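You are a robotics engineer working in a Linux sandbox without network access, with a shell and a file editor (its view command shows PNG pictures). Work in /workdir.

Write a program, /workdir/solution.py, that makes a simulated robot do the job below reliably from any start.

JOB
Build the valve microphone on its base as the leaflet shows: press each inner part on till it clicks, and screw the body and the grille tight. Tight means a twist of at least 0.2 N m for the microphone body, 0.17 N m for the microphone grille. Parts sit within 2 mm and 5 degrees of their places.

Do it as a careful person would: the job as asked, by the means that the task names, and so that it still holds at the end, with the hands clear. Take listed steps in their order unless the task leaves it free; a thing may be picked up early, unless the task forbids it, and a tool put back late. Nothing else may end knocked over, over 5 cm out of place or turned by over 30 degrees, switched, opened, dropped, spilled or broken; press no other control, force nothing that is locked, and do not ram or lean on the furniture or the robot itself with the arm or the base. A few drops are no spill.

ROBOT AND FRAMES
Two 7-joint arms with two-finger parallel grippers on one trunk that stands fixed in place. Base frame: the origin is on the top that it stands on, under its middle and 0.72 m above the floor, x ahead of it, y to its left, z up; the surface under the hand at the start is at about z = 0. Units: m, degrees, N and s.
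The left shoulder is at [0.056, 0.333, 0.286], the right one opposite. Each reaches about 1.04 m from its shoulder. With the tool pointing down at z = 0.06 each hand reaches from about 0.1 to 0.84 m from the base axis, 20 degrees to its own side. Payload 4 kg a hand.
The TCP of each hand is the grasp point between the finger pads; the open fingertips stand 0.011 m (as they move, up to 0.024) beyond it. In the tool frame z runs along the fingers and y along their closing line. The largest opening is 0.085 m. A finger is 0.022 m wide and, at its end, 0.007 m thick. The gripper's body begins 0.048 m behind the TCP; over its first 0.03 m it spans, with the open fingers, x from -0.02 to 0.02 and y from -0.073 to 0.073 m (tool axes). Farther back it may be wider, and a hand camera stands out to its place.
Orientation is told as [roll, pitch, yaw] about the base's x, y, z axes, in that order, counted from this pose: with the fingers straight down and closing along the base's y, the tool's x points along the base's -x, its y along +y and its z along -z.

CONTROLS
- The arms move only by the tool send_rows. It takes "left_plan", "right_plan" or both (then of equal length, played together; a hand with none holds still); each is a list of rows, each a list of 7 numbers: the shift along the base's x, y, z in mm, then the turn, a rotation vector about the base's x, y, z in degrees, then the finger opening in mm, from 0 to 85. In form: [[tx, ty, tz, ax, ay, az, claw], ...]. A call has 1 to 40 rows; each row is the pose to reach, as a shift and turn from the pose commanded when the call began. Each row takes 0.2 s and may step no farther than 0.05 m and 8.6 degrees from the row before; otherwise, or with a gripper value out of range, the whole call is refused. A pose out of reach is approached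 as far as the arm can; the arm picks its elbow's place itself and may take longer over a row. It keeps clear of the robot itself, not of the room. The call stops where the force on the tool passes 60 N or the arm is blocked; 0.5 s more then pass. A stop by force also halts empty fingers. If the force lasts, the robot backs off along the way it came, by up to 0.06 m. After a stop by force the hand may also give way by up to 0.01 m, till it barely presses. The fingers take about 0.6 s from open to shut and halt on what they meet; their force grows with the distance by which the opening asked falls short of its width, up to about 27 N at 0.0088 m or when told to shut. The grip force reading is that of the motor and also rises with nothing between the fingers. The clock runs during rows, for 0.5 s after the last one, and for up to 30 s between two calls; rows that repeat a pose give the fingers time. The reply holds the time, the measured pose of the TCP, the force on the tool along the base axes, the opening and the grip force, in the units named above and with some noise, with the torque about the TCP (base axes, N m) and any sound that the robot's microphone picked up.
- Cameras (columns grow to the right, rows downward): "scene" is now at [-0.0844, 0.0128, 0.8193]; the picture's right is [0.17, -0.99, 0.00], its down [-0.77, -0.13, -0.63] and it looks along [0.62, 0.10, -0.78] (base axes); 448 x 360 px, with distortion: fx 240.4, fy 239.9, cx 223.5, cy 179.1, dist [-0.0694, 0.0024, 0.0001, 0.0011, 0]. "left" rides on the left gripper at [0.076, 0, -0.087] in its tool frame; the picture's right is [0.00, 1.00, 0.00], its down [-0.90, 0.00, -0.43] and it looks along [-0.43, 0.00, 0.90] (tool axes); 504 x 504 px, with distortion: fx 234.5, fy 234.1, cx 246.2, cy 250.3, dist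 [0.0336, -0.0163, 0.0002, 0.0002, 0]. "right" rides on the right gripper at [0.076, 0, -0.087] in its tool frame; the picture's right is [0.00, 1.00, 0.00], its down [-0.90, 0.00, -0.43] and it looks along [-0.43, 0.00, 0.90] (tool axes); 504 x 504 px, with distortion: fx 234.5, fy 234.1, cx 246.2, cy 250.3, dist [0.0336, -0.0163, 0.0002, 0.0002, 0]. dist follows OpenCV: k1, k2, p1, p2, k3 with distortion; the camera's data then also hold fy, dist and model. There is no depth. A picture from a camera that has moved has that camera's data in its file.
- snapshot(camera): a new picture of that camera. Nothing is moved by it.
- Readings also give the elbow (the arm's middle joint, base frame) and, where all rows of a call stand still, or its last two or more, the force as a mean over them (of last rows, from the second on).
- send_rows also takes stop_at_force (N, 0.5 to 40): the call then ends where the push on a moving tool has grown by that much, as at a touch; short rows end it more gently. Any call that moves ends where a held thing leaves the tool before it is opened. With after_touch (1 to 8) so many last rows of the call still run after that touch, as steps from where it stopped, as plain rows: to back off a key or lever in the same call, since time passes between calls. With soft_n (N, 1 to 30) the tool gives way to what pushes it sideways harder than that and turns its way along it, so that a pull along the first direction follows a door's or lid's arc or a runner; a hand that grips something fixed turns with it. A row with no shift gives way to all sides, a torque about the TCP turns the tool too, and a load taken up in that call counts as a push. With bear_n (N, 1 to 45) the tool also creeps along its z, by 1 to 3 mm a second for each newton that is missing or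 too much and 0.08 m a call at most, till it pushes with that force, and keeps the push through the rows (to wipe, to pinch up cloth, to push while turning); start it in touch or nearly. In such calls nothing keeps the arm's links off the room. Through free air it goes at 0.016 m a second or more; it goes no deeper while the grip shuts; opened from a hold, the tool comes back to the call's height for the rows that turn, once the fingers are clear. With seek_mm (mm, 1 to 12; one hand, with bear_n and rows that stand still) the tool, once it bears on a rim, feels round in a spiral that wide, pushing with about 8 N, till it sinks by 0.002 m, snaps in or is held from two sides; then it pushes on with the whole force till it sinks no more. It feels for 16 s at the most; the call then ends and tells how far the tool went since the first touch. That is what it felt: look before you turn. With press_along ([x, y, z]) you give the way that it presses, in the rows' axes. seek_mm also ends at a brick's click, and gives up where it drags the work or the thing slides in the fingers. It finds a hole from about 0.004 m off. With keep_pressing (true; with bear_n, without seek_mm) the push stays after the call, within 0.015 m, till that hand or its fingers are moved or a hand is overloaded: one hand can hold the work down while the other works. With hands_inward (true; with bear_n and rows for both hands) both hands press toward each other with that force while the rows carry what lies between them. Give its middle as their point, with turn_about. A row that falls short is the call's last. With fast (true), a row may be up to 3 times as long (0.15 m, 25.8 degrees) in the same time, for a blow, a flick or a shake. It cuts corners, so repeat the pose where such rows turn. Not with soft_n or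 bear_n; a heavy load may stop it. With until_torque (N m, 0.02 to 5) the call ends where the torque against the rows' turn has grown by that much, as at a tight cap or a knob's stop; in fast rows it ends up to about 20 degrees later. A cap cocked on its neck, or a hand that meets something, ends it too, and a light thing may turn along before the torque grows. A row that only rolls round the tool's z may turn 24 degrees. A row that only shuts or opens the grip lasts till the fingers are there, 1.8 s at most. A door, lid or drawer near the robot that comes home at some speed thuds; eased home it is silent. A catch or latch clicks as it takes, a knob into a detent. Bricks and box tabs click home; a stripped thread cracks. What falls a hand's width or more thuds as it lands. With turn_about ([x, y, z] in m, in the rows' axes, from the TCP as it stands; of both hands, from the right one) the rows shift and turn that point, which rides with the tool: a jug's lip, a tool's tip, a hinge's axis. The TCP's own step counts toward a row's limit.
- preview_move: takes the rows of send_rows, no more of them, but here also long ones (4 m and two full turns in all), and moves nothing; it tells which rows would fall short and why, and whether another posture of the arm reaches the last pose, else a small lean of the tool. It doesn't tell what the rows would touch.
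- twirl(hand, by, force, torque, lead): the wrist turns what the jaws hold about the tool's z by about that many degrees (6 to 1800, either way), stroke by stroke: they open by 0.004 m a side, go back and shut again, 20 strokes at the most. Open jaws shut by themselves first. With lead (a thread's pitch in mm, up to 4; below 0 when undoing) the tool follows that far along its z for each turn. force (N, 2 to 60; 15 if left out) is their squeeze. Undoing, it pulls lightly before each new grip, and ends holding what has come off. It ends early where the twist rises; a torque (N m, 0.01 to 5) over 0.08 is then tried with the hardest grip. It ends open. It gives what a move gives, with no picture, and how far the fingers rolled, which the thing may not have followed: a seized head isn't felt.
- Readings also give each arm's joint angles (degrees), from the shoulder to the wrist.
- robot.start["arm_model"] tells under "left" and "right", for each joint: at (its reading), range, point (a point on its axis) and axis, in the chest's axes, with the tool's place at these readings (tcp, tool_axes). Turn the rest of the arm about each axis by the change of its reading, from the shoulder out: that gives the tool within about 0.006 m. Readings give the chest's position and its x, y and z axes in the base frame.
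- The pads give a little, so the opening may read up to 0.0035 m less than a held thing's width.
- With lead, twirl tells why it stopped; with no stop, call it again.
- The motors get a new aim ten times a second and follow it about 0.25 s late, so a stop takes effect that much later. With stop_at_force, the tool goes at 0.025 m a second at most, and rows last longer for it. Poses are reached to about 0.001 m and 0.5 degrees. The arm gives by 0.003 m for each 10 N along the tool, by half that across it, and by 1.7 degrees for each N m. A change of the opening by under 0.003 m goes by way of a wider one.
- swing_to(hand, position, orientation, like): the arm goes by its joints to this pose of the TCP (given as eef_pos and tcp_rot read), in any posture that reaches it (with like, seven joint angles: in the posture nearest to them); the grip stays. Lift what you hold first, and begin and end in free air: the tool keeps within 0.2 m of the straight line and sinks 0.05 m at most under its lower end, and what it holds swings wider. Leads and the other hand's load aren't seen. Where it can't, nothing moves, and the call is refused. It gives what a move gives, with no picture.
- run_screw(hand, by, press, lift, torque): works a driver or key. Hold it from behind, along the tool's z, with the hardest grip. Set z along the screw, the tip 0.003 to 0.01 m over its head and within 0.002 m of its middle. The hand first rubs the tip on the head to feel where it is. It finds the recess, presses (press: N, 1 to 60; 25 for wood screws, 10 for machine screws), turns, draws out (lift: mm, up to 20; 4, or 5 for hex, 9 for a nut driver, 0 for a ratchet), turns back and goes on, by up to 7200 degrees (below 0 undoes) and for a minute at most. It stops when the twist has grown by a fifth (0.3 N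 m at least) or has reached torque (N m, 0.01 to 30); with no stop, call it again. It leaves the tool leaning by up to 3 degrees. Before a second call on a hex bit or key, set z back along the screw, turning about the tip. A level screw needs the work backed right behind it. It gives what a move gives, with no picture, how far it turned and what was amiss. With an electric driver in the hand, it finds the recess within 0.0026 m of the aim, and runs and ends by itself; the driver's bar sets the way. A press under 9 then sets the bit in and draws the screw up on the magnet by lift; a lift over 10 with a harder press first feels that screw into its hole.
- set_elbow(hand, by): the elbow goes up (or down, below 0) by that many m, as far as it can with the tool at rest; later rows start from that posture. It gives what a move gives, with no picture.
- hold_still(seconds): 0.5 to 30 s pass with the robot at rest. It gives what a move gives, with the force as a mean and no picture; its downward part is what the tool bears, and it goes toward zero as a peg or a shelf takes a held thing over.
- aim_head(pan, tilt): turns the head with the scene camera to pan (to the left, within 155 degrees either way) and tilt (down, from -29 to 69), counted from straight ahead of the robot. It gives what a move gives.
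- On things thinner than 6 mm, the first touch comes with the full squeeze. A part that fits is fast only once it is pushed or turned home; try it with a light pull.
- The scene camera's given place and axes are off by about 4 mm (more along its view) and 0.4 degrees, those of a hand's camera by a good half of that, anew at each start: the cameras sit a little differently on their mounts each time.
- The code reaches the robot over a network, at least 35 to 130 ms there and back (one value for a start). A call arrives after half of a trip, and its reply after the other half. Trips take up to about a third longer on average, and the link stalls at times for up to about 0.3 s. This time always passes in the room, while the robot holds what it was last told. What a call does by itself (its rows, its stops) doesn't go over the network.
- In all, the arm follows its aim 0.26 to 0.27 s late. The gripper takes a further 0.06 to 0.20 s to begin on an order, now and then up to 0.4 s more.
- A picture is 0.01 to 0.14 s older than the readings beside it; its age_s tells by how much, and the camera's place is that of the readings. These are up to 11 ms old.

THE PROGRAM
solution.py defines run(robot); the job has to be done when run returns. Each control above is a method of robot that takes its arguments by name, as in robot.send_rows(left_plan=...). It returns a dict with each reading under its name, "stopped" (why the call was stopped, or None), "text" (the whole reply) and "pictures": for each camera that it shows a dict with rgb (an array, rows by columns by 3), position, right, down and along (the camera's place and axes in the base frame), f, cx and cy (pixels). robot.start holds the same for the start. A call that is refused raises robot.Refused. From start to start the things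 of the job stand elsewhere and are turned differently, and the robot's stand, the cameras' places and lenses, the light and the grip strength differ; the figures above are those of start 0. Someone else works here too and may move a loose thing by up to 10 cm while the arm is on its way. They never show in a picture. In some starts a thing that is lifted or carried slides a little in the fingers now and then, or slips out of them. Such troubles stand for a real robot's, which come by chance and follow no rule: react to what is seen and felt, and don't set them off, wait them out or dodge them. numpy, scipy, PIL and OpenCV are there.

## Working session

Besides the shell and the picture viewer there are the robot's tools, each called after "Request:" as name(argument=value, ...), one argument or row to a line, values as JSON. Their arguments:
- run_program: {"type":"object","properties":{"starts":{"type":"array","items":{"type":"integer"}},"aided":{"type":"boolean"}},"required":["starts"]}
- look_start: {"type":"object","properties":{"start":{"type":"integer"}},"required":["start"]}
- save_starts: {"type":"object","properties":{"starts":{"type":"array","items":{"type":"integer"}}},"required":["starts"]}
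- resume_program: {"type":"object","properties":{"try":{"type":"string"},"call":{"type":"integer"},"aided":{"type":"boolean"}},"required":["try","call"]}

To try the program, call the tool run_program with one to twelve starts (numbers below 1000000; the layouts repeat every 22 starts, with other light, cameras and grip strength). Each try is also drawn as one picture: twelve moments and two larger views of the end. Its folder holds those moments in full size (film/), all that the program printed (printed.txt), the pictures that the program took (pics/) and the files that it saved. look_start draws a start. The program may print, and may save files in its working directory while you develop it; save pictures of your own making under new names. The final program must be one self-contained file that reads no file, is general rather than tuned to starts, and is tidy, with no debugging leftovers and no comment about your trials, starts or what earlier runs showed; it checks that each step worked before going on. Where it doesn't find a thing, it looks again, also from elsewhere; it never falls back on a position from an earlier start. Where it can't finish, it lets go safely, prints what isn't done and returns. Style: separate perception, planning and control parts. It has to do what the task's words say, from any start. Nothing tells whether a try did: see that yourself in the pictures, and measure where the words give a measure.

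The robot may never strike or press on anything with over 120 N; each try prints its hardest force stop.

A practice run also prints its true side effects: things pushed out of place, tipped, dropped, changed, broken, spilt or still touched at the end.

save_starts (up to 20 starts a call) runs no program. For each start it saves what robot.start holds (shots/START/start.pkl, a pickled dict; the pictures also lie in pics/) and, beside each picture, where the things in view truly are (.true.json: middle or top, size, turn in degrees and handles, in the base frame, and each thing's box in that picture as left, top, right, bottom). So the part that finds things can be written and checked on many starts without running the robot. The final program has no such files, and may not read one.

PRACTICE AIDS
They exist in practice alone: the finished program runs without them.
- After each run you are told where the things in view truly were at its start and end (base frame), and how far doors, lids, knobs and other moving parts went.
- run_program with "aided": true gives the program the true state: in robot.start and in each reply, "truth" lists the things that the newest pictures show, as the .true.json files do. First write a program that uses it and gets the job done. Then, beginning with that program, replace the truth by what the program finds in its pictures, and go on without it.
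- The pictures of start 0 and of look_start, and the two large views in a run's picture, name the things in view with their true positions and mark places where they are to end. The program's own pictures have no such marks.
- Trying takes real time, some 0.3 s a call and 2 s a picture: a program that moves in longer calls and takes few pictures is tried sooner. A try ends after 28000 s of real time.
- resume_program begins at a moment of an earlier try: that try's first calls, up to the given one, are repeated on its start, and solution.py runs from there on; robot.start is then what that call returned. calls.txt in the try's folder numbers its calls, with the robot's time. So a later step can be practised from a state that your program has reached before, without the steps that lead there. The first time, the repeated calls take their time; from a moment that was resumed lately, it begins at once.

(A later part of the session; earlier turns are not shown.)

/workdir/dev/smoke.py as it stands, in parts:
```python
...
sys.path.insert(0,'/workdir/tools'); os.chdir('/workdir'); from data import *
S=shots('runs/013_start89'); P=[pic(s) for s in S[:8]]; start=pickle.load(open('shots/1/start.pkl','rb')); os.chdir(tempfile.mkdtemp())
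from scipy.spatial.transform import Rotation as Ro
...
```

```bash
cd /workdir; sed -i "s#runs/013_start89#runs/025_start211#" dev/smoke.py; grep -n '^#' runs/025_start208/log.txt | cut -c1-230 | sed -n '1,30p'; echo ...; sed -n '/====== capsule mount/,$p' runs/025_start208/log.txt | cut -c1-230 | head -40
```

```text
15:# searched 1.1s missing ['transformer', 'board', 'valve', 'damper', 'body', 'mount', 'capsule', 'grille'] hints [('damper', 0.74), ('transformer', 1.09), ('board', 0.85), ('valve', 0.82), ('valve', 0.82), ('valve', 0.82)] unsea
16:# searched 0.1s missing ['transformer', 'board', 'valve', 'damper', 'body', 'mount', 'capsule', 'grille'] hints [('damper', 0.74), ('transformer', 1.09), ('board', 0.85), ('valve', 0.82), ('valve', 0.82), ('valve', 0.82), ('dam
17:# searched 0.1s missing ['transformer', 'board', 'valve', 'damper', 'body', 'mount', 'capsule', 'grille'] hints [('damper', 0.74), ('transformer', 1.09), ('board', 0.85), ('valve', 0.82), ('valve', 0.82), ('valve', 0.82), ('dam
18:# calibrated right True [1.8, 0.8, -3.0] [-0.04, 0.08, 0.1] err=[-0.8, -0.4, -0.5] tilt 0/0
28:#   hint transformer 1.09 FOUND err=[-0.5, -0.1, -0.5] tilt 0/0
29:# searched 0.6s missing ['board', 'valve', 'damper', 'body', 'mount', 'capsule', 'grille'] hints [('damper', 0.74), ('board', 0.85), ('valve', 0.82), ('valve', 0.82), ('valve', 0.82), ('damper', 0.89), ('board', 0.96), ('valve'
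30:#   hint board 0.96 FOUND err=[-0.8, -0.5, -0.0] tilt 0/0
31:#   hint capsule 0.55 refuted err=[475.2, 43.4, 5.0] tilt 85/0
32:# searched 1.1s missing ['valve', 'damper', 'body', 'mount', 'capsule', 'grille'] hints [('damper', 0.74), ('valve', 0.82), ('valve', 0.82), ('valve', 0.82), ('damper', 0.89), ('valve', 1.03), ('mount', 1.08), ('capsule', 0.53)
33:#   hint capsule 0.53 refuted err=[468.0, 46.3, 1.5] tilt 89/0
34:# searched 1.0s missing ['valve', 'damper', 'body', 'mount', 'capsule', 'grille'] hints [('damper', 0.74), ('valve', 0.82), ('valve', 0.82), ('valve', 0.82), ('damper', 0.89), ('valve', 1.03), ('mount', 1.08)] unsearched 355
35:# calibrated left True [1.7, -0.3, 4.0] [0.01, 0.09, 0.01] err=[-0.7, -0.2, -0.5] tilt 0/0
36:# ====== output transformer {'name': 'output transformer', 'centre': [0.607, 0.073, 0.017], 'size': [0.03, 0.03, 0.033], 'yaw': -61.0, 'tilt': 0, 'foot_top_z': [0.0, 0.033]}
39:#   hint mount 1.08 FOUND err=[-0.0, 0.7, -0.5] tilt 0/0
40:# searched 0.3s missing ['valve', 'damper', 'body', 'capsule', 'grille'] hints [('damper', 0.74), ('valve', 0.82), ('valve', 0.82), ('valve', 0.82), ('damper', 0.89), ('valve', 1.03)] unsearched 332
43:#   hint valve 1.03 FOUND err=[-0.8, -0.9, -0.5] tilt 0/0
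44:# searched 0.1s missing ['damper', 'body', 'capsule', 'grille'] hints [('damper', 0.74), ('damper', 0.89)] unsearched 327
47:#   hint damper 0.89 FOUND err=[-0.9, -0.7, -0.5] tilt 0/0
48:# searched 0.1s missing ['body', 'capsule', 'grille'] hints [] unsearched 306
51:# searched 0.1s missing ['body', 'capsule', 'grille'] hints [('body', 1.01), ('grille', 0.89), ('capsule', 0.76)] unsearched 262
54:#   hint body 1.01 FOUND err=[-1.0, 0.5, -0.5] tilt 0/0
55:#   hint grille 0.89 FOUND err=[0.2, -0.2, -0.0] tilt 0/0?
56:#   hint capsule 0.76 FOUND err=[-0.4, 0.3, 0.0] tilt 0/0?
57:# searched 0.8s missing [] hints [] unsearched 244
63:# settle transformer True [1.11, 1.11] err=[-0.2, 0.0, -0.5] tilt 0/0
64:# grasp ('left', 0.1, 0.03, 0.054, 'slant 0', None, 0.0) 0.0s
69:# settle transformer True [1.1] err=[-0.5, 0.3, -0.5] tilt 0/0
72:# settle transformer True [0.98] err=[-0.3, 0.3, -0.5] tilt 0/0
80:# held transformer err=[-0.2, 0.1, -0.4] tilt 0/0
81:# settle base True [1.08] err=[-0.9, -0.5, -0.5] tilt 0/0
...
# ====== capsule mount {'name': 'capsule mount', 'centre': [0.363, 0.139, 0.011], 'size': [0.041, 0.041, 0.021], 'yaw': 163.0, 'tilt': 0, 'foot_top_z': [0.0, 0.021]}
242 t=558.1 swing_to l   p=[0.3991,0.1168,0.1526] r=[-0.1,-25.2,147.9] F=[-0.1,-0.1,0.2] M=[-0.01,-0.02,0.01] o=0.0341 q=[31,40,-2,84,1,81,-1] 
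243 t=559.2 swing_to l   p=[0.3992,0.1167,0.1122] r=[-0.1,-25.3,147.9] F=[0.2,0.5,-0.5] M=[0.0,0.02,-0.02] o=0.0341 q=[31,44,-2,86,1,76,-1] 
244 t=561.0  l 3x[0.0,0.0,0.0,0.0,0.0,0.0,85.0]  p=[0.3993,0.1167,0.1127] r=[-0.1,-25.2,147.9] F=[0.1,0.0,-0.3] M=[0.02,-0.01,-0.04] o=0.0853 q=[31,43,-2,86,1,76,-1] 
245 snapshot left look capsule mount
# GONE [('capsule', 'err=[-0.4, 0.3, 0.0] tilt 0/0')]
# GONE [('capsule', 'err=[-0.4, 0.3, 0.0] tilt 0/0')]
# LOSE capsule {'name': 'microphone capsule', 'centre': [0.128, 0.177, 0.024], 'size': [0.034, 0.014, 0.048], 'yaw': -61.0, 'tilt': 0, 'foot_top_z': [0.0, 0.048]}
# searched 1.1s missing ['capsule'] hints [] unsearched 430
246 t=567.5 swing_to l   p=[0.1601,0.0246,0.2827] r=[25.1,-2.3,19.8] F=[0.0,1.2,0.7] M=[0.0,-0.02,0.02] o=0.0853 q=[71,22,-2,89,2,94,86] 
247 snapshot left search
# searched 0.6s missing ['capsule'] hints [] unsearched 381
248 t=572.5 swing_to l   p=[0.4245,0.3401,0.3307] r=[6.7,-7.4,137.0] F=[0.1,0.2,-0.6] M=[-0.02,0.0,-0.02] o=0.0853 q=[-1,15,0,85,0,90,44] 
249 t=576.5 swing_to l   p=[0.1636,0.7165,0.3941] r=[0.1,4.9,-105.0] F=[0.0,-0.2,-0.3] M=[-0.01,-0.01,0.0] o=0.0853 q=[-76,8,0,82,0,85,0] 
250 t=581.4 swing_to r   p=[-0.1017,-0.3378,0.2656] r=[13.0,15.0,-29.3] F=[0.3,0.1,-0.3] M=[-0.04,0.04,-0.04] o=0.0853 q=[-136,-16,3,131,20,74,-79] 
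251 snapshot right search
# searched 1.1s missing ['capsule'] hints [] unsearched 347
252 t=587.6 swing_to r   p=[0.1635,-0.7163,0.3939] r=[-0.1,4.9,104.9] F=[0.1,-0.5,0.0] M=[0.01,0.0,-0.01] o=0.0853 q=[-80,8,-6,82,1,85,-1] 
253 t=590.8 swing_to l   p=[0.2497,0.231,0.2786] r=[52.9,-33.8,-156.4] F=[0.0,0.2,-1.1] M=[0.02,-0.02,0.02] o=0.0853 q=[-42,11,0,136,-41,84,26] 
254 snapshot left search
# searched 0.1s missing ['capsule'] hints [('capsule', 1.07)] unsearched 333
255 t=595.6 swing_to l   p=[0.2632,0.1247,0.1848] r=[0.1,0.0,74.1] F=[0.0,-0.4,0.2] M=[0.02,0.0,-0.01] o=0.0853 q=[41,8,-4,124,1,48,60] 
256 snapshot left search
#   hint capsule 1.07 FOUND err=[0.2, 0.1, 0.0] tilt 0/0
# searched 0.1s missing [] hints [] unsearched 327
257 t=599.9 swing_to l   p=[0.3989,0.1166,0.1128] r=[-0.1,-25.0,147.7] F=[0.1,-0.3,-0.5] M=[0.06,-0.01,-0.02] o=0.0853 q=[32,43,0,86,0,76,0] 
258 snapshot left look capsule mount
# GONE [('capsule', 'err=[0.2, 0.1, 0.0] tilt 0/0')]
# GONE [('capsule', 'err=[0.2, 0.1, 0.0] tilt 0/0')]
# LOSE capsule {'name': 'microphone capsule', 'centre': [0.128, 0.177, 0.024], 'size': [0.034, 0.014, 0.048], 'yaw': -61.0, 'tilt': 0, 'foot_top_z': [0.0, 0.048]}
# searched 1.0s missing ['capsule'] hints [] unsearched 430
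259 t=606.3 swing_to l   p=[0.1601,0.0244,0.2823] r=[24.9,-2.2,19.6] F=[0.1,-0.9,-0.8] M=[0.02,0.03,-0.01] o=0.0853 q=[72,22,-2,89,2,94,86] 
260 snapshot left search
# searched 0.6s missing ['capsule'] hints [] unsearched 380
261 t=611.2 swing_to l   p=[0.425,0.3395,0.3305] r=[6.7,-7.6,137.1] F=[-0.5,-0.3,-0.6] M=[0.0,0.01,-0.01] o=0.0853 q=[-1,15,0,85,0,90,44] 
262 t=615.3 swing_to l   p=[0.1635,0.7157,0.3943] r=[0.1,5.0,-105.1] F=[0.3,-0.4,0.1] M=[0.0,0.02,-0.01] o=0.0853 q=[-73,8,2,82,0,85,1] 
263 t=620.1 swing_to r   p=[-0.1017,-0.3382,0.2653] r=[13.2,15.3,-29.4] F=[-0.7,-0.7,0.1] M=[0.01,0.01,0.03] o=0.0853 q=[-135,-16,3,131,20,74,-80] 
264 snapshot right search
# searched 0.6s missing ['capsule'] hints [] unsearched 346
265 t=625.7 swing_to r   p=[0.1637,-0.7158,0.3942] r=[-0.1,5.0,105.0] F=[-0.1,1.0,0.2] M=[0.0,-0.02,-0.01] o=0.0853 q=[-80,8,-5,82,1,85,-1] 
```

```bash
cd /workdir && sed -n '/====== microphone capsule/,/====== microphone grille/p' runs/025_start208/log.txt | grep -v swing_to | cut -c1-290
```

```text
# ====== microphone capsule {'name': 'microphone capsule', 'centre': [0.128, 0.177, 0.024], 'size': [0.034, 0.014, 0.048], 'yaw': -61.0, 'tilt': 0, 'foot_top_z': [0.0, 0.048]}
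622 t=1607.5  l 3x[0.0,0.0,0.0,0.0,0.0,0.0,85.0]  p=[0.4125,0.2843,0.1309] r=[-19.7,1.6,83.8] F=[-0.6,-0.8,0.2] M=[0.01,-0.03,0.0] o=0.0845 q=[4,13,-2,137,-7,10,96] 
623 snapshot left badge
# settle base True [1.16] err=[-0.3, -0.5, -0.5] tilt 0/0
# badge from 180 None true 83.0
626 snapshot left badge
# settle base True [1.1] err=[-0.7, -0.9, -0.5] tilt 0/0
# badge from 270 None true 83.0
629 snapshot left badge
# settle base True [1.02] err=[-1.1, -0.8, -0.5] tilt 0/0
# badge from 90 82.58570170156814 true 83.0
631 snapshot left badge
# settle base True [1.03] err=[-1.2, -0.9, -0.5] tilt 0/0
# badge from 83 82.95010356579124 true 83.0
633 snapshot left look microphone capsule
635 snapshot left look microphone capsule
# settle capsule True [0.81, 1.09] err=[-0.5, -0.2, -0.0] tilt 0/0
# grasp ('left', 5.5, 0.012, 0.036, 'slant 30', None, 0.0) 0.1s
637 t=1632.9  l 3x[0.0,0.0,0.0,0.0,0.0,0.0,36.0]  p=[0.1478,0.139,0.1211] r=[-0.2,-29.9,117.9] F=[-0.3,-0.1,0.0] M=[-0.01,0.01,-0.03] o=0.036 q=[63,28,-2,120,0,62,-2] 
638 snapshot left pre microphone capsule
# settle capsule True [0.84] err=[-0.5, -0.1, -0.0] tilt 0/0
639 t=1634.3  l 3x[-9.4,18.0,-34.9,0.0,0.2,0.8,36.0]  p=[0.1375,0.1576,0.0864] r=[0.1,-30.2,118.5] F=[0.0,-0.7,1.0] M=[0.05,0.04,-0.01] o=0.036 q=[62,32,-2,125,-1,53,-2] 
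640 snapshot left pre microphone capsule
# settle capsule True [0.94] err=[-0.3, -0.1, -0.0] tilt 0/0
641 t=1636.5  l 7x[-4.8,9.9,-20.9,0.0,0.0,0.0,36.0] {'stop_at_force': 3.0} p=[0.1331,0.1675,0.0655] r=[0.1,-30.2,118.5] F=[-0.3,-0.3,-0.4] M=[-0.03,-0.01,-0.02] o=0.036 q=[62,35,-2,128,0,48,-2] 
642 t=1638.3  l 6x[-4.3,7.0,-13.8,0.0,0.0,0.0,36.0] {'stop_at_force': 3.0} p=[0.1295,0.1741,0.052] r=[0.1,-30.2,118.5] F=[0.3,0.1,0.5] M=[0.01,-0.02,0.01] o=0.036 q=[62,36,-2,130,0,44,-2] 
643 t=1639.9  l 3x[0.0,0.0,0.0,0.0,0.0,0.0,2.0]  p=[0.1296,0.174,0.052] r=[0.1,-30.2,119.0] F=[0.1,-0.4,-0.2] M=[0.02,0.03,0.0] o=0.012 q=[62,36,-2,130,-1,44,-2] 
644 t=1641.3  l 4x[0.0,0.0,30.0,0.0,0.0,0.0,2.0]  p=[0.1297,0.1741,0.0812] r=[0.1,-30.2,119.0] F=[-0.7,0.6,-1.3] M=[0.02,-0.03,0.0] o=0.012 q=[62,32,-2,129,-1,50,-2] 
648 snapshot left base
# held capsule err=[-8.3, -1.5, 11.6] tilt 47/33
# settle base True [0.93] err=[-0.6, -0.6, -0.5] tilt 0/0
651 t=1657.1  l 4x[-0.2,0.3,-13.1,0.0,0.0,0.0,2.0] {'stop_at_force': 3.0} p=[0.5994,0.2212,0.2202] r=[-0.2,-30.0,113.2] F=[-0.3,0.8,1.4] M=[0.01,0.03,-0.03] o=0.012 q=[22,54,0,45,21,103,45] ['stopped in row 4 (left hand): the force on the tool changed by as much as was asked']
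652 t=1658.3  l 4x[0.3,-0.2,-4.2,0.0,0.0,0.0,2.0] {'stop_at_force': 3.0} p=[0.5995,0.2211,0.2202] r=[-0.2,-30.0,113.2] F=[-0.3,0.7,0.4] M=[0.04,0.0,0.0] o=0.012 q=[22,54,0,45,21,103,45] ['stopped in row 3 (left hand): the force on the tool changed by as much as was asked']
653 t=1665.2  l 6x[0.0,0.0,0.0,0.0,0.0,0.0,2.0] {'bear_n': 18,'seek_mm': 4,'press_along': [0.0,0.0,-1.0]} p=[0.5989,0.227,0.212] r=[-0.2,-30.3,113.4] F=[-0.4,-0.1,1.0] M=[0.0,0.01,0.0] o=0.012 q=[22,54,0,46,22,102,44] ['the left tool went since the first touch: [-0.0008,0.0058,-0.0079]','s
654 t=1666.5  l 3x[0.0,0.0,17.0,0.0,0.0,0.0,2.0]  p=[0.5991,0.2267,0.2288] r=[-0.2,-30.2,113.4] F=[-0.4,0.4,0.2] M=[-0.03,0.0,0.01] o=0.012 q=[22,53,0,44,22,104,46] 
657 snapshot left base
# held capsule err=[-3.0, 3.6, 14.3] tilt 30/15
# settle base True [1.14] err=[-0.7, -0.1, -0.5] tilt 0/0
660 t=1675.0  l 4x[0.2,-0.3,-13.5,0.0,0.0,0.0,2.0] {'stop_at_force': 3.0} p=[0.5999,0.2214,0.2199] r=[-0.1,-30.1,113.0] F=[0.1,-0.4,1.5] M=[0.06,-0.01,0.01] o=0.012 q=[23,54,2,45,20,103,46] ['stopped in row 4 (left hand): the force on the tool changed by as much as was asked']
661 t=1676.2  l 3x[-0.2,0.1,-3.9,0.0,0.0,0.0,2.0] {'stop_at_force': 3.0} p=[0.5999,0.2213,0.2199] r=[-0.1,-30.1,113.0] F=[-0.3,-0.4,0.9] M=[0.0,0.0,-0.01] o=0.012 q=[23,54,2,45,20,103,46] ['stopped in row 3 (left hand): the force on the tool changed by as much as was asked']
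662 t=1683.2  l 6x[0.0,0.0,0.0,0.0,0.0,0.0,2.0] {'bear_n': 18,'seek_mm': 7,'press_along': [0.0,0.0,-1.0]} p=[0.5962,0.2233,0.2117] r=[-0.2,-30.6,112.7] F=[-0.9,0.4,2.1] M=[0.02,0.02,0.02] o=0.012 q=[23,54,2,47,20,101,45] ['the left tool went since the first touch: [-0.0039,0.002,-0.0078]',
663 t=1684.4  l 3x[0.0,0.0,17.3,0.0,0.0,0.0,2.0]  p=[0.596,0.2235,0.2284] r=[-0.2,-30.6,112.7] F=[-0.3,-0.4,-0.8] M=[-0.01,0.01,0.02] o=0.012 q=[23,53,2,45,21,103,46] 
666 snapshot left base
# held capsule err=[-4.7, 3.5, 13.5] tilt 37/25
# settle base True [1.05] err=[-1.1, -0.2, -0.5] tilt 0/0
# PRINT Trying again: the microphone capsule did not click.
671 t=1702.8  l 2x[-0.5,0.0,-16.0,-0.1,-0.1,0.1,2.0]  p=[0.4231,0.2708,0.0659] r=[0.0,-29.7,-165.1] F=[0.4,-0.4,0.5] M=[0.0,0.03,0.02] o=0.012 q=[2,47,0,92,-9,70,-11] 
672 t=1703.9  l 16x[0.4,0.1,-21.9,0.0,0.0,0.0,2.0] {'stop_at_force': 2.0} p=[0.423,0.2708,0.0659] r=[0.0,-29.8,-165.1] F=[-0.3,0.9,2.0] M=[0.0,0.03,-0.03] o=0.012 q=[2,47,0,92,-9,70,-11] ['stopped in row 3 (left hand): the force on the tool changed by as much as was asked']
673 t=1705.0  l 16x[0.5,0.1,-21.9,0.0,0.0,0.0,2.0] {'stop_at_force': 2.0} p=[0.4231,0.2708,0.0659] r=[0.0,-29.8,-165.1] F=[0.4,0.4,-0.3] M=[-0.03,0.01,0.02] o=0.012 q=[2,47,0,92,-9,70,-11] ['stopped in row 3 (left hand): the force on the tool changed by as much as was asked']
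674 t=1706.4  l 3x[0.0,0.0,0.0,0.0,0.0,0.0,36.0]  p=[0.4231,0.2708,0.0658] r=[0.0,-29.8,-165.1] F=[-0.4,0.5,-0.3] M=[0.02,0.01,0.02] o=0.0361 q=[2,47,0,92,-9,70,-11] 
675 t=1708.2  l 6x[38.4,10.2,69.4,0.0,0.0,0.0,36.0]  p=[0.4619,0.282,0.1356] r=[0.0,-29.8,-165.1] F=[-0.8,-0.3,-0.4] M=[-0.04,0.02,-0.01] o=0.0361 q=[1,44,1,81,-8,84,-12] 
677 t=1712.1  l 3x[0.0,0.0,0.0,0.0,0.0,0.0,85.0]  p=[0.463,0.2597,0.126] r=[-16.7,-19.1,-146.7] F=[-0.3,0.3,-0.5] M=[0.0,-0.01,-0.02] o=0.0854 q=[9,43,0,83,0,79,-40] 
678 snapshot left look microphone capsule
# GONE [('capsule', 'err=[-15.0, -39.0, 17.0] tilt 0/92')]
# GONE [('capsule', 'err=[-15.0, -39.0, 17.0] tilt 0/92')]
# LOSE capsule {'name': 'microphone capsule', 'centre': [0.435, 0.309, 0.007], 'size': [0.034, 0.014, 0.048], 'yaw': -115.0, 'tilt': 92, 'foot_top_z': [-0.001, 0.015]}
# searched 0.3s missing ['capsule'] hints [('capsule', 1.19)] unsearched 428
680 snapshot left search
#   hint capsule 1.19 FOUND err=[0.3, 0.0, -0.8] tilt 90/92
# searched 0.5s missing [] hints [] unsearched 422
682 snapshot left look microphone capsule
685 snapshot left look microphone capsule
# settle capsule True [1.09, 1.17] err=[0.5, 0.3, -0.0] tilt 90/92
687 snapshot left look microphone capsule
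# settle capsule True [1.08, 1.16, 0.92] err=[0.4, 0.1, -0.1] tilt 90/92
# grasp ('left', 11.4, 0.034, 0.058, 'slant 90', None, 0.0) 0.0s
690 t=1732.7  l 3x[0.0,0.0,0.0,0.0,0.0,0.0,58.0]  p=[0.4399,0.3018,0.1065] r=[-2.5,-0.3,153.1] F=[-1.4,-0.9,-0.9] M=[-0.01,-0.01,-0.01] o=0.0583 q=[5,26,-2,116,5,37,17] 
691 snapshot left pre microphone capsule
# settle capsule True [1.05] err=[0.0, 0.3, -0.1] tilt 90/92
692 t=1734.1  l 3x[1.2,3.0,-47.6,-0.9,0.7,-0.1,58.0]  p=[0.4413,0.3051,0.0593] r=[-1.7,-0.7,153.1] F=[-0.7,0.0,0.3] M=[0.03,0.01,0.02] o=0.0583 q=[4,32,-1,118,5,30,17] 
693 snapshot left pre microphone capsule
# settle capsule True [0.87] err=[0.2, 0.5, -0.1] tilt 90/92
694 t=1736.3  l 7x[-0.1,0.2,-20.3,0.0,0.0,0.0,58.0] {'stop_at_force': 3.0} p=[0.4414,0.3046,0.039] r=[-1.7,-0.7,153.1] F=[-0.4,-0.1,-0.8] M=[-0.01,0.02,-0.03] o=0.0583 q=[4,35,-1,118,6,27,17] 
695 t=1737.9  l 5x[-0.2,1.0,-12.0,0.0,0.0,0.0,58.0] {'stop_at_force': 3.0} p=[0.4409,0.306,0.0267] r=[-1.7,-0.7,153.1] F=[0.1,0.7,0.9] M=[0.04,-0.01,0.0] o=0.0583 q=[4,37,-1,119,6,24,17] 
696 t=1739.5  l 3x[0.0,0.0,0.0,0.0,0.0,0.0,24.0]  p=[0.4409,0.306,0.0268] r=[-1.7,-0.7,152.6] F=[-0.3,-0.1,0.3] M=[-0.03,0.01,-0.03] o=0.0339 q=[4,37,-1,119,6,24,17] 
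697 t=1741.0  l 4x[0.0,0.0,30.0,0.0,0.0,0.0,24.0]  p=[0.4418,0.3055,0.058] r=[-1.7,-0.7,152.6] F=[-0.3,-0.5,-0.1] M=[0.01,-0.01,-0.02] o=0.0339 q=[4,33,-2,118,6,30,18] 
699 snapshot left base
# held capsule err=[-0.2, -0.1, 0.0] tilt 75/75
# settle base True [1.06] err=[-0.8, -0.4, -0.5] tilt 0/0
704 t=1754.2  l 4x[0.4,-0.1,-12.7,0.0,0.0,0.0,24.0] {'stop_at_force': 3.0} p=[0.6011,0.2446,0.1949] r=[-100.3,89.8,-17.2] F=[-0.8,0.1,-0.4] M=[0.02,-0.01,-0.02] o=0.0337 q=[-25,72,-8,64,-63,105,137] 
705 t=1755.6  l 4x[-0.6,-0.2,-4.4,0.0,0.0,0.0,24.0] {'stop_at_force': 3.0} p=[0.5999,0.2443,0.1898] r=[-92.8,89.8,-9.7] F=[0.3,0.2,-0.6] M=[-0.02,-0.02,-0.02] o=0.0337 q=[-25,72,-8,64,-63,104,138] 
706 t=1756.8  l 3x[0.5,0.1,-3.3,0.0,0.0,0.0,24.0] {'stop_at_force': 3.0} p=[0.6011,0.2445,0.1875] r=[-90.6,89.8,-7.4] F=[-0.7,1.0,-0.7] M=[0.01,-0.02,-0.01] o=0.0337 q=[-25,73,-8,64,-63,104,138] 
707 t=1758.3  l 10x[-0.7,-0.1,-18.0,0.0,0.0,0.0,24.0] {'stop_at_force': 3.0} p=[0.6013,0.2446,0.1837] r=[-101.3,89.8,-18.1] F=[0.3,0.1,0.5] M=[-0.03,0.0,0.01] o=0.0337 q=[-25,73,-8,63,-63,104,138] ['stopped in row 5 (left hand): the force on the tool changed by as much as was asked']
708 t=1759.4  l 9x[-0.9,-0.2,-14.2,0.0,0.0,0.0,24.0] {'stop_at_force': 3.0} p=[0.6014,0.2445,0.1837] r=[-104.5,89.8,-21.3] F=[0.6,0.0,1.3] M=[-0.06,-0.02,0.01] o=0.0337 q=[-25,73,-9,63,-63,104,138] ['stopped in row 3 (left hand): the force on the tool changed by as much as was asked']
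709 t=1762.4  l 6x[0.0,0.0,0.0,0.0,0.0,0.0,24.0] {'bear_n': 18,'seek_mm': 4,'press_along': [0.0,0.0,-1.0]} p=[0.6037,0.2449,0.1747] r=[-148.6,87.4,-65.0] F=[-0.3,-0.3,1.4] M=[-0.07,-0.01,-0.01] o=0.0337 q=[-26,76,-10,62,-63,105,139] ['the left tool went since the first touch: [0.002,0.0004
710 t=1764.0  l 5x[0.0,0.0,32.0,0.0,0.0,0.0,24.0]  p=[0.604,0.2446,0.2066] r=[-148.3,87.5,-64.7] F=[-0.7,-0.9,-1.4] M=[-0.03,-0.02,0.02] o=0.0337 q=[-26,72,-12,64,-63,104,137] 
713 snapshot left base
# held capsule err=[1.3, -0.5, 0.3] tilt 90/91
# settle base True [1.13] err=[-0.7, -0.1, -0.5] tilt 0/0
718 t=1780.0  l 4x[-0.1,-0.3,-12.3,0.0,0.0,0.0,24.0] {'stop_at_force': 3.0} p=[0.6009,0.245,0.1956] r=[119.6,90.0,-157.3] F=[-0.4,0.6,-0.3] M=[0.02,-0.03,0.0] o=0.0337 q=[-25,72,-8,64,-63,105,137] 
719 t=1781.4  l 4x[-0.3,-0.3,-5.1,0.0,0.0,0.0,24.0] {'stop_at_force': 3.0} p=[0.6009,0.2435,0.1902] r=[120.3,90.0,-156.7] F=[-1.2,0.0,-1.1] M=[-0.02,0.01,-0.02] o=0.0337 q=[-25,72,-8,64,-63,105,137] 
720 t=1782.6  l 3x[-0.2,1.2,-3.7,0.0,0.0,0.0,24.0] {'stop_at_force': 3.0} p=[0.6008,0.2449,0.1858] r=[126.9,90.0,-150.1] F=[-0.3,-0.1,-0.5] M=[-0.03,0.0,0.0] o=0.0337 q=[-25,73,-8,63,-63,105,138] 
721 t=1784.1  l 10x[-0.1,-0.2,-16.3,0.0,0.0,0.0,24.0] {'stop_at_force': 3.0} p=[0.6009,0.2446,0.1838] r=[164.3,89.9,-112.7] F=[-0.3,1.2,-0.6] M=[-0.01,-0.02,0.0] o=0.0337 q=[-25,73,-8,63,-63,104,138] ['stopped in row 4 (left hand): the force on the tool changed by as much as was asked']
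722 t=1785.3  l 9x[-0.2,0.2,-14.3,0.0,0.0,0.0,24.0] {'stop_at_force': 3.0} p=[0.6009,0.2446,0.1837] r=[164.2,89.9,-112.8] F=[-0.2,-0.7,0.1] M=[-0.04,0.01,0.01] o=0.0337 q=[-25,73,-9,63,-63,104,138] ['stopped in row 3 (left hand): the force on the tool changed by as much as was asked']
723 t=1790.5  l 6x[0.0,0.0,0.0,0.0,0.0,0.0,24.0] {'bear_n': 18,'seek_mm': 7,'press_along': [0.0,0.0,-1.0]} p=[0.6038,0.2455,0.1747] r=[-151.7,87.2,-68.8] F=[0.3,0.7,2.7] M=[-0.02,-0.02,-0.03] o=0.0337 q=[-25,76,-10,61,-63,105,139] ['the left tool went since the first touch: [0.0028,0.0006,
724 t=1792.1  l 5x[0.0,0.0,32.0,0.0,0.0,0.0,24.0]  p=[0.6038,0.2457,0.2072] r=[-150.7,87.3,-67.8] F=[-0.3,-0.1,-0.8] M=[0.01,-0.04,0.0] o=0.0337 q=[-27,73,-14,62,-61,104,136] 
727 snapshot left base
# held capsule err=[0.9, -0.1, 0.5] tilt 74/73
# settle base True [1.06] err=[-0.9, -0.5, -0.5] tilt 0/0
# PRINT Trying again: the microphone capsule did not click.
735 t=1824.9  l 2x[-0.1,0.2,-15.5,0.0,0.1,-0.0,24.0]  p=[0.4405,0.3059,0.0413] r=[-2.6,-0.4,153.0] F=[-0.5,-0.8,0.3] M=[0.01,-0.01,0.03] o=0.0337 q=[6,34,1,119,5,26,17] 
736 t=1827.8  l 17x[0.5,-0.6,-22.5,0.0,0.0,0.0,24.0] {'stop_at_force': 2.0} p=[0.4414,0.3049,0.0274] r=[-2.6,-0.3,153.0] F=[0.8,-0.9,-0.6] M=[-0.02,-0.01,-0.01] o=0.0337 q=[6,37,1,119,5,24,17] ['stopped in row 11 (left hand): the force on the tool changed by as much as was asked']
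737 t=1828.9  l 7x[-0.4,0.4,-8.6,0.0,0.0,0.0,24.0] {'stop_at_force': 2.0} p=[0.4412,0.3049,0.0273] r=[-2.6,-0.4,153.0] F=[-0.2,0.6,1.0] M=[-0.01,0.02,0.0] o=0.0337 q=[6,37,1,119,5,24,17] ['stopped in row 3 (left hand): the force on the tool changed by as much as was asked']
738 t=1830.5  l 3x[0.0,0.0,0.0,0.0,0.0,0.0,58.0]  p=[0.4412,0.3049,0.0273] r=[-2.6,-0.4,153.0] F=[0.0,-0.3,0.2] M=[0.0,0.0,0.0] o=0.0585 q=[6,37,1,119,5,24,17] 
739 t=1832.3  l 6x[-1.2,-3.5,79.9,0.0,0.0,0.0,58.0]  p=[0.4408,0.3015,0.1071] r=[-2.6,-0.3,153.0] F=[0.9,-0.1,-0.3] M=[-0.01,0.01,0.01] o=0.0585 q=[6,26,0,116,4,38,17] 
# LOSE capsule {'name': 'microphone capsule', 'centre': [0.513, 0.265, 0.183], 'size': [0.034, 0.014, 0.048], 'yaw': -132.0, 'tilt': 73, 'foot_top_z': [0.166, 0.199]}
741 t=1836.3  l 3x[0.0,0.0,0.0,0.0,0.0,0.0,85.0]  p=[0.4557,0.2719,0.2905] r=[-0.1,-0.2,171.6] F=[-0.5,-0.2,-0.6] M=[0.05,0.04,0.0] o=0.085 q=[10,14,2,94,0,73,1] 
742 snapshot left search
# searched 0.4s missing ['capsule'] hints [('capsule', 1.06)] unsearched 396
744 snapshot left search
#   hint capsule 1.06 FOUND err=[0.0, 0.0, 0.9] tilt 91/92
# searched 0.7s missing [] hints [] unsearched 392
746 snapshot left look microphone capsule
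749 snapshot left look microphone capsule
# settle capsule True [1.12, 1.15] err=[0.1, 0.4, -0.7] tilt 90/92
751 snapshot left look microphone capsule
# settle capsule True [1.11, 1.16, 1.06] err=[0.2, 0.1, -0.8] tilt 91/92
# grasp ('left', 10.7, 0.034, 0.058, 'slant 90', None, 0.0) 0.0s
754 t=1860.9  l 3x[0.0,0.0,0.0,0.0,0.0,0.0,58.0]  p=[0.4431,0.3053,0.1064] r=[-0.1,-0.6,158.8] F=[-0.1,-0.7,0.2] M=[0.01,0.0,-0.02] o=0.0584 q=[4,27,0,114,0,39,17] 
755 snapshot left pre microphone capsule
# settle capsule True [1.2] err=[0.2, 0.4, -0.8] tilt 91/92
756 t=1862.3  l 3x[-0.5,1.3,-48.1,-1.1,0.5,0.2,58.0]  p=[0.4422,0.306,0.0579] r=[0.9,-0.7,159.4] F=[0.1,-0.4,-0.5] M=[0.0,-0.01,-0.03] o=0.0584 q=[2,33,-1,117,-1,31,18] 
757 snapshot left pre microphone capsule
# GONE [('capsule', 'err=[-60.8, -30.6, -0.8] tilt 91/92')]
# GONE [('capsule', 'err=[-60.8, -30.6, -0.8] tilt 91/92')]
# LOSE capsule {'name': 'microphone capsule', 'centre': [0.496, 0.339, 0.007], 'size': [0.034, 0.014, 0.048], 'yaw': 157.0, 'tilt': 92, 'foot_top_z': [-0.001, 0.015]}
# searched 0.4s missing ['capsule'] hints [('capsule', 1.19)] unsearched 476
758 t=1864.1  l 3x[1.3,1.3,48.3,-0.2,-0.0,-0.4,58.0]  p=[0.4433,0.3077,0.1064] r=[1.3,-0.2,158.9] F=[-0.6,-0.3,-0.9] M=[-0.02,0.01,-0.01] o=0.0584 q=[1,27,-1,114,-1,39,19] 
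760 t=1867.6  l 3x[0.0,0.0,0.0,0.0,0.0,0.0,85.0]  p=[0.504,0.4823,0.1667] r=[0.1,-0.2,-178.9] F=[-0.5,-0.4,0.2] M=[0.01,0.03,0.01] o=0.0855 q=[-19,30,0,94,0,57,18] 
761 snapshot left search
#   hint capsule 1.19 refuted err=[-14.6, -4.9, -1.0] tilt 90/92
# searched 0.7s missing ['capsule'] hints [] unsearched 467
763 snapshot left search
# searched 0.1s missing ['capsule'] hints [] unsearched 414
765 snapshot left search
# searched 0.1s missing ['capsule'] hints [] unsearched 368
767 snapshot left search
# searched 0.4s missing ['capsule'] hints [] unsearched 321
769 snapshot left search
# searched 0.4s missing ['capsule'] hints [] unsearched 299
771 snapshot left search
# searched 0.1s missing ['capsule'] hints [('capsule', 0.8)] unsearched 295
773 snapshot left search
#   hint capsule 0.8 FOUND err=[0.4, -0.0, -0.4] tilt 90/92
# searched 0.7s missing [] hints [] unsearched 295
775 snapshot left look microphone capsule
778 snapshot left look microphone capsule
# settle capsule True [1.04, 1.13] err=[-0.0, 0.0, 0.1] tilt 93/92
780 snapshot left look microphone capsule
# settle capsule True [1.05, 1.11, 1.05] err=[-0.2, 0.0, -0.1] tilt 93/92
# grasp ('left', 11.6, 0.034, 0.058, 'slant 90', None, 0.0) 0.0s
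783 t=1916.0  l 3x[0.0,0.0,0.0,0.0,0.0,0.0,58.0]  p=[0.5024,0.3326,0.1066] r=[-0.2,2.7,-119.3] F=[0.6,-0.5,0.3] M=[0.01,0.01,0.02] o=0.0582 q=[1,32,0,105,3,42,-64] 
784 snapshot left pre microphone capsule
# settle capsule True [0.95] err=[0.4, -0.1, -0.1] tilt 93/92
785 t=1917.5  l 3x[2.9,1.0,-48.1,1.0,1.5,0.3,58.0]  p=[0.5058,0.3334,0.0584] r=[-2.0,3.1,-119.0] F=[0.3,-0.7,0.2] M=[0.01,0.0,0.05] o=0.0582 q=[3,38,2,105,4,37,-66] 
786 snapshot left pre microphone capsule
# settle capsule True [0.88] err=[0.5, -0.4, -0.1] tilt 93/92
787 t=1919.5  l 6x[-0.6,1.4,-19.8,0.0,0.0,0.0,58.0] {'stop_at_force': 3.0} p=[0.5053,0.3345,0.0386] r=[-1.9,3.1,-119.0] F=[-0.4,0.7,-0.6] M=[0.0,0.01,0.02] o=0.0582 q=[3,40,2,106,4,34,-66] 
788 t=1921.1  l 5x[-0.2,1.1,-12.0,0.0,0.0,0.0,58.0] {'stop_at_force': 3.0} p=[0.505,0.3355,0.0266] r=[-1.9,3.1,-119.0] F=[-0.6,-0.1,0.1] M=[-0.04,0.01,0.0] o=0.0582 q=[3,41,2,106,4,33,-66] 
789 t=1922.7  l 3x[0.0,0.0,0.0,0.0,0.0,0.0,24.0]  p=[0.5051,0.3355,0.0267] r=[-1.9,3.1,-119.0] F=[0.5,0.3,0.6] M=[0.0,0.0,-0.01] o=0.0339 q=[3,41,2,106,4,33,-66] 
790 t=1924.1  l 4x[0.0,0.0,30.0,0.0,0.0,0.0,24.0]  p=[0.5045,0.3356,0.0565] r=[-1.9,3.1,-119.0] F=[0.0,-1.0,-1.3] M=[0.05,0.0,0.01] o=0.0339 q=[3,38,2,106,4,37,-66] 
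793 snapshot left base
# held capsule err=[0.2, -0.1, 0.7] tilt 90/89
# settle base True [1.15] err=[-0.6, -0.4, -0.5] tilt 0/0
797 t=1936.3  l 4x[-0.6,0.1,-13.0,0.0,0.0,0.0,24.0] {'stop_at_force': 3.0} p=[0.6006,0.2443,0.1949] r=[-8.8,-89.8,-88.1] F=[-0.5,-1.2,0.5] M=[0.01,0.02,0.01] o=0.0339 q=[-24,72,-7,64,-64,105,-43] 
798 t=1937.6  l 3x[0.3,0.3,-3.8,0.0,0.0,0.0,24.0] {'stop_at_force': 3.0} p=[0.6007,0.2448,0.1912] r=[-5.5,-89.8,-91.4] F=[-0.2,-0.2,-0.2] M=[0.01,-0.03,-0.01] o=0.0339 q=[-24,72,-7,64,-64,105,-42] 
799 t=1939.0  l 4x[0.2,-0.2,-4.1,0.0,0.0,0.0,24.0] {'stop_at_force': 3.0} p=[0.6008,0.2449,0.1873] r=[-9.1,-89.8,-87.8] F=[-1.2,0.3,1.0] M=[0.0,0.0,0.0] o=0.0339 q=[-24,73,-7,64,-64,105,-42] 
800 t=1941.2  l 10x[0.1,-0.3,-17.2,0.0,0.0,0.0,24.0] {'stop_at_force': 3.0} p=[0.601,0.2453,0.1761] r=[4.1,-89.6,-101.0] F=[2.2,0.4,-0.3] M=[0.06,-0.06,0.0] o=0.0339 q=[-24,74,-7,63,-64,105,-42] ['heard: snap','stopped in row 8 (left hand): the force on the tool changed by as much as was a
801 t=1942.6  l 3x[0.0,0.0,0.0,0.0,0.0,0.0,50.0]  p=[0.601,0.2449,0.1769] r=[155.6,-89.8,107.5] F=[-0.2,0.0,-0.3] M=[0.01,0.01,-0.02] o=0.0505 q=[-24,74,-7,63,-64,105,-42] 
802 t=1944.2  l 5x[0.0,0.0,61.1,0.0,0.0,0.0,50.0]  p=[0.6003,0.2447,0.2378] r=[143.4,-89.8,119.7] F=[-0.3,0.2,1.3] M=[0.05,-0.03,0.01] o=0.0505 q=[-27,68,-12,65,-62,104,-47] 
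805 t=1951.3  l 3x[0.0,0.0,0.0,0.0,0.0,0.0,0.0]  p=[0.5988,0.2243,0.2384] r=[0.0,-0.1,172.9] F=[-0.8,-0.5,0.7] M=[0.01,0.01,0.0] o=0.0 q=[10,36,-1,69,1,76,-4] 
806 t=1952.4  l 2x[-0.4,0.3,-6.3,-0.0,-0.1,0.0,0.0]  p=[0.5977,0.2248,0.2327] r=[0.0,-0.1,172.9] F=[0.3,0.1,1.1] M=[-0.02,0.04,0.0] o=0.0 q=[10,36,-1,70,1,74,-4] 
807 t=1955.1  l 12x[0.7,-0.2,-20.6,0.0,0.0,0.0,0.0] {'stop_at_force': 3.0} p=[0.5987,0.2247,0.2163] r=[0.0,-0.1,172.9] F=[-0.1,0.4,0.9] M=[-0.01,0.03,-0.01] o=0.0 q=[10,37,-1,72,1,72,-4] ['stopped in row 11 (left hand): the force on the tool changed by as much as was asked']
808 t=1956.3  l 4x[-0.3,-0.1,-4.2,0.0,0.0,0.0,0.0] {'stop_at_force': 3.0} p=[0.5987,0.2247,0.2163] r=[0.0,-0.1,172.9] F=[-0.3,0.7,0.8] M=[0.02,0.0,0.0] o=0.0 q=[10,37,-1,72,1,72,-4] ['stopped in row 3 (left hand): the force on the tool changed by as much as was asked']
809 t=1957.3  l 2x[-0.3,-0.1,30.8,-0.0,-0.1,0.0,0.0]  p=[0.5988,0.2247,0.2471] r=[-0.1,0.4,172.9] F=[-0.3,-0.4,0.3] M=[-0.01,-0.01,-0.02] o=0.0 q=[10,35,-1,68,1,76,-4] 
# TOP capsule -0.8
# ====== microphone grille {'name': 'microphone grille', 'centre': [0.193, 0.132, 0.046], 'size': [0.052, 0.052, 0.074], 'yaw': -14.0, 'tilt': 0, 'foot_top_z': [0.009, 0.084]}
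```

```bash
cd /workdir && ls && ls src dev runs | head -100 && wc -l src/*.py && diff -r src dev/src_024 && echo same && cat tools/build.sh
```

```text
dev
exp
pics
runs
shots
solution.py
src
start0
tools
view
dev:
a.txt
b.txt
ba.pkl
ba.py
badge.pkl
cands.py
caps.pkl
collect.py
colours.pkl
core.py
drift.py
final_024.py
gmm.py
lib.py
lib_old.py
lying_valve.png
lying_valves.pkl
old_shapes.py
palette.py
replay.py
smoke.py
src_017
src_018b
src_021
src_023
src_024
t1.py
t10.py
t10_0.pkl
t10_1.pkl
t10b.py
t10c.py
t11.py
t11_0.txt
t11b.py
t12.py
t13.py
t14.py
t14_0.pkl
t14_1.pkl
t14b.py
t14c.py
t15.py
t16.py
t17.py
t18.py
t19.py
t2.py
t20.py
t21.py
t22.py
t23.py
t24.py
t25.py
t26.py
t27.py
t28.py
t29.py
t3.py
t30.py
t31.py
t32.py
t33.py
t34.py
t35.py
t36.py
t37.py
t38.py
t39.py
t4.py
t40.py
t41.py
t42.py
t43.py
t44.py
t45.py
t46.py
t47.py
t48.py
t49.py
t5.py
t50.py
t51.py
t52.py
t53.py
t54.py
t55.py
t56.py
t57.py
t58.py
t59.py
t6.py
t7.py
t8.py
t9.py
x.png

runs:
003_start13
   136 src/00_head.py
   108 src/10_models.py
   161 src/15_robot.py
   168 src/20_looks.py
   392 src/22_views.py
   253 src/24_sight.py
   378 src/35_plan.py
   206 src/40_control.py
   419 src/50_job.py
  2221 total
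same
#!/bin/bash
# build.sh dev [extra] | final
cd /workdir
if [ "$1" = final ]; then cat src/*.py > solution.py; else cat src/*.py exp/logproxy.py exp/harness.py $2 > solution.py; fi
python3 -c "import ast;ast.parse(open('solution.py').read())" && python3 -m pyflakes solution.py 2>/dev/null; wc -l solution.py
```

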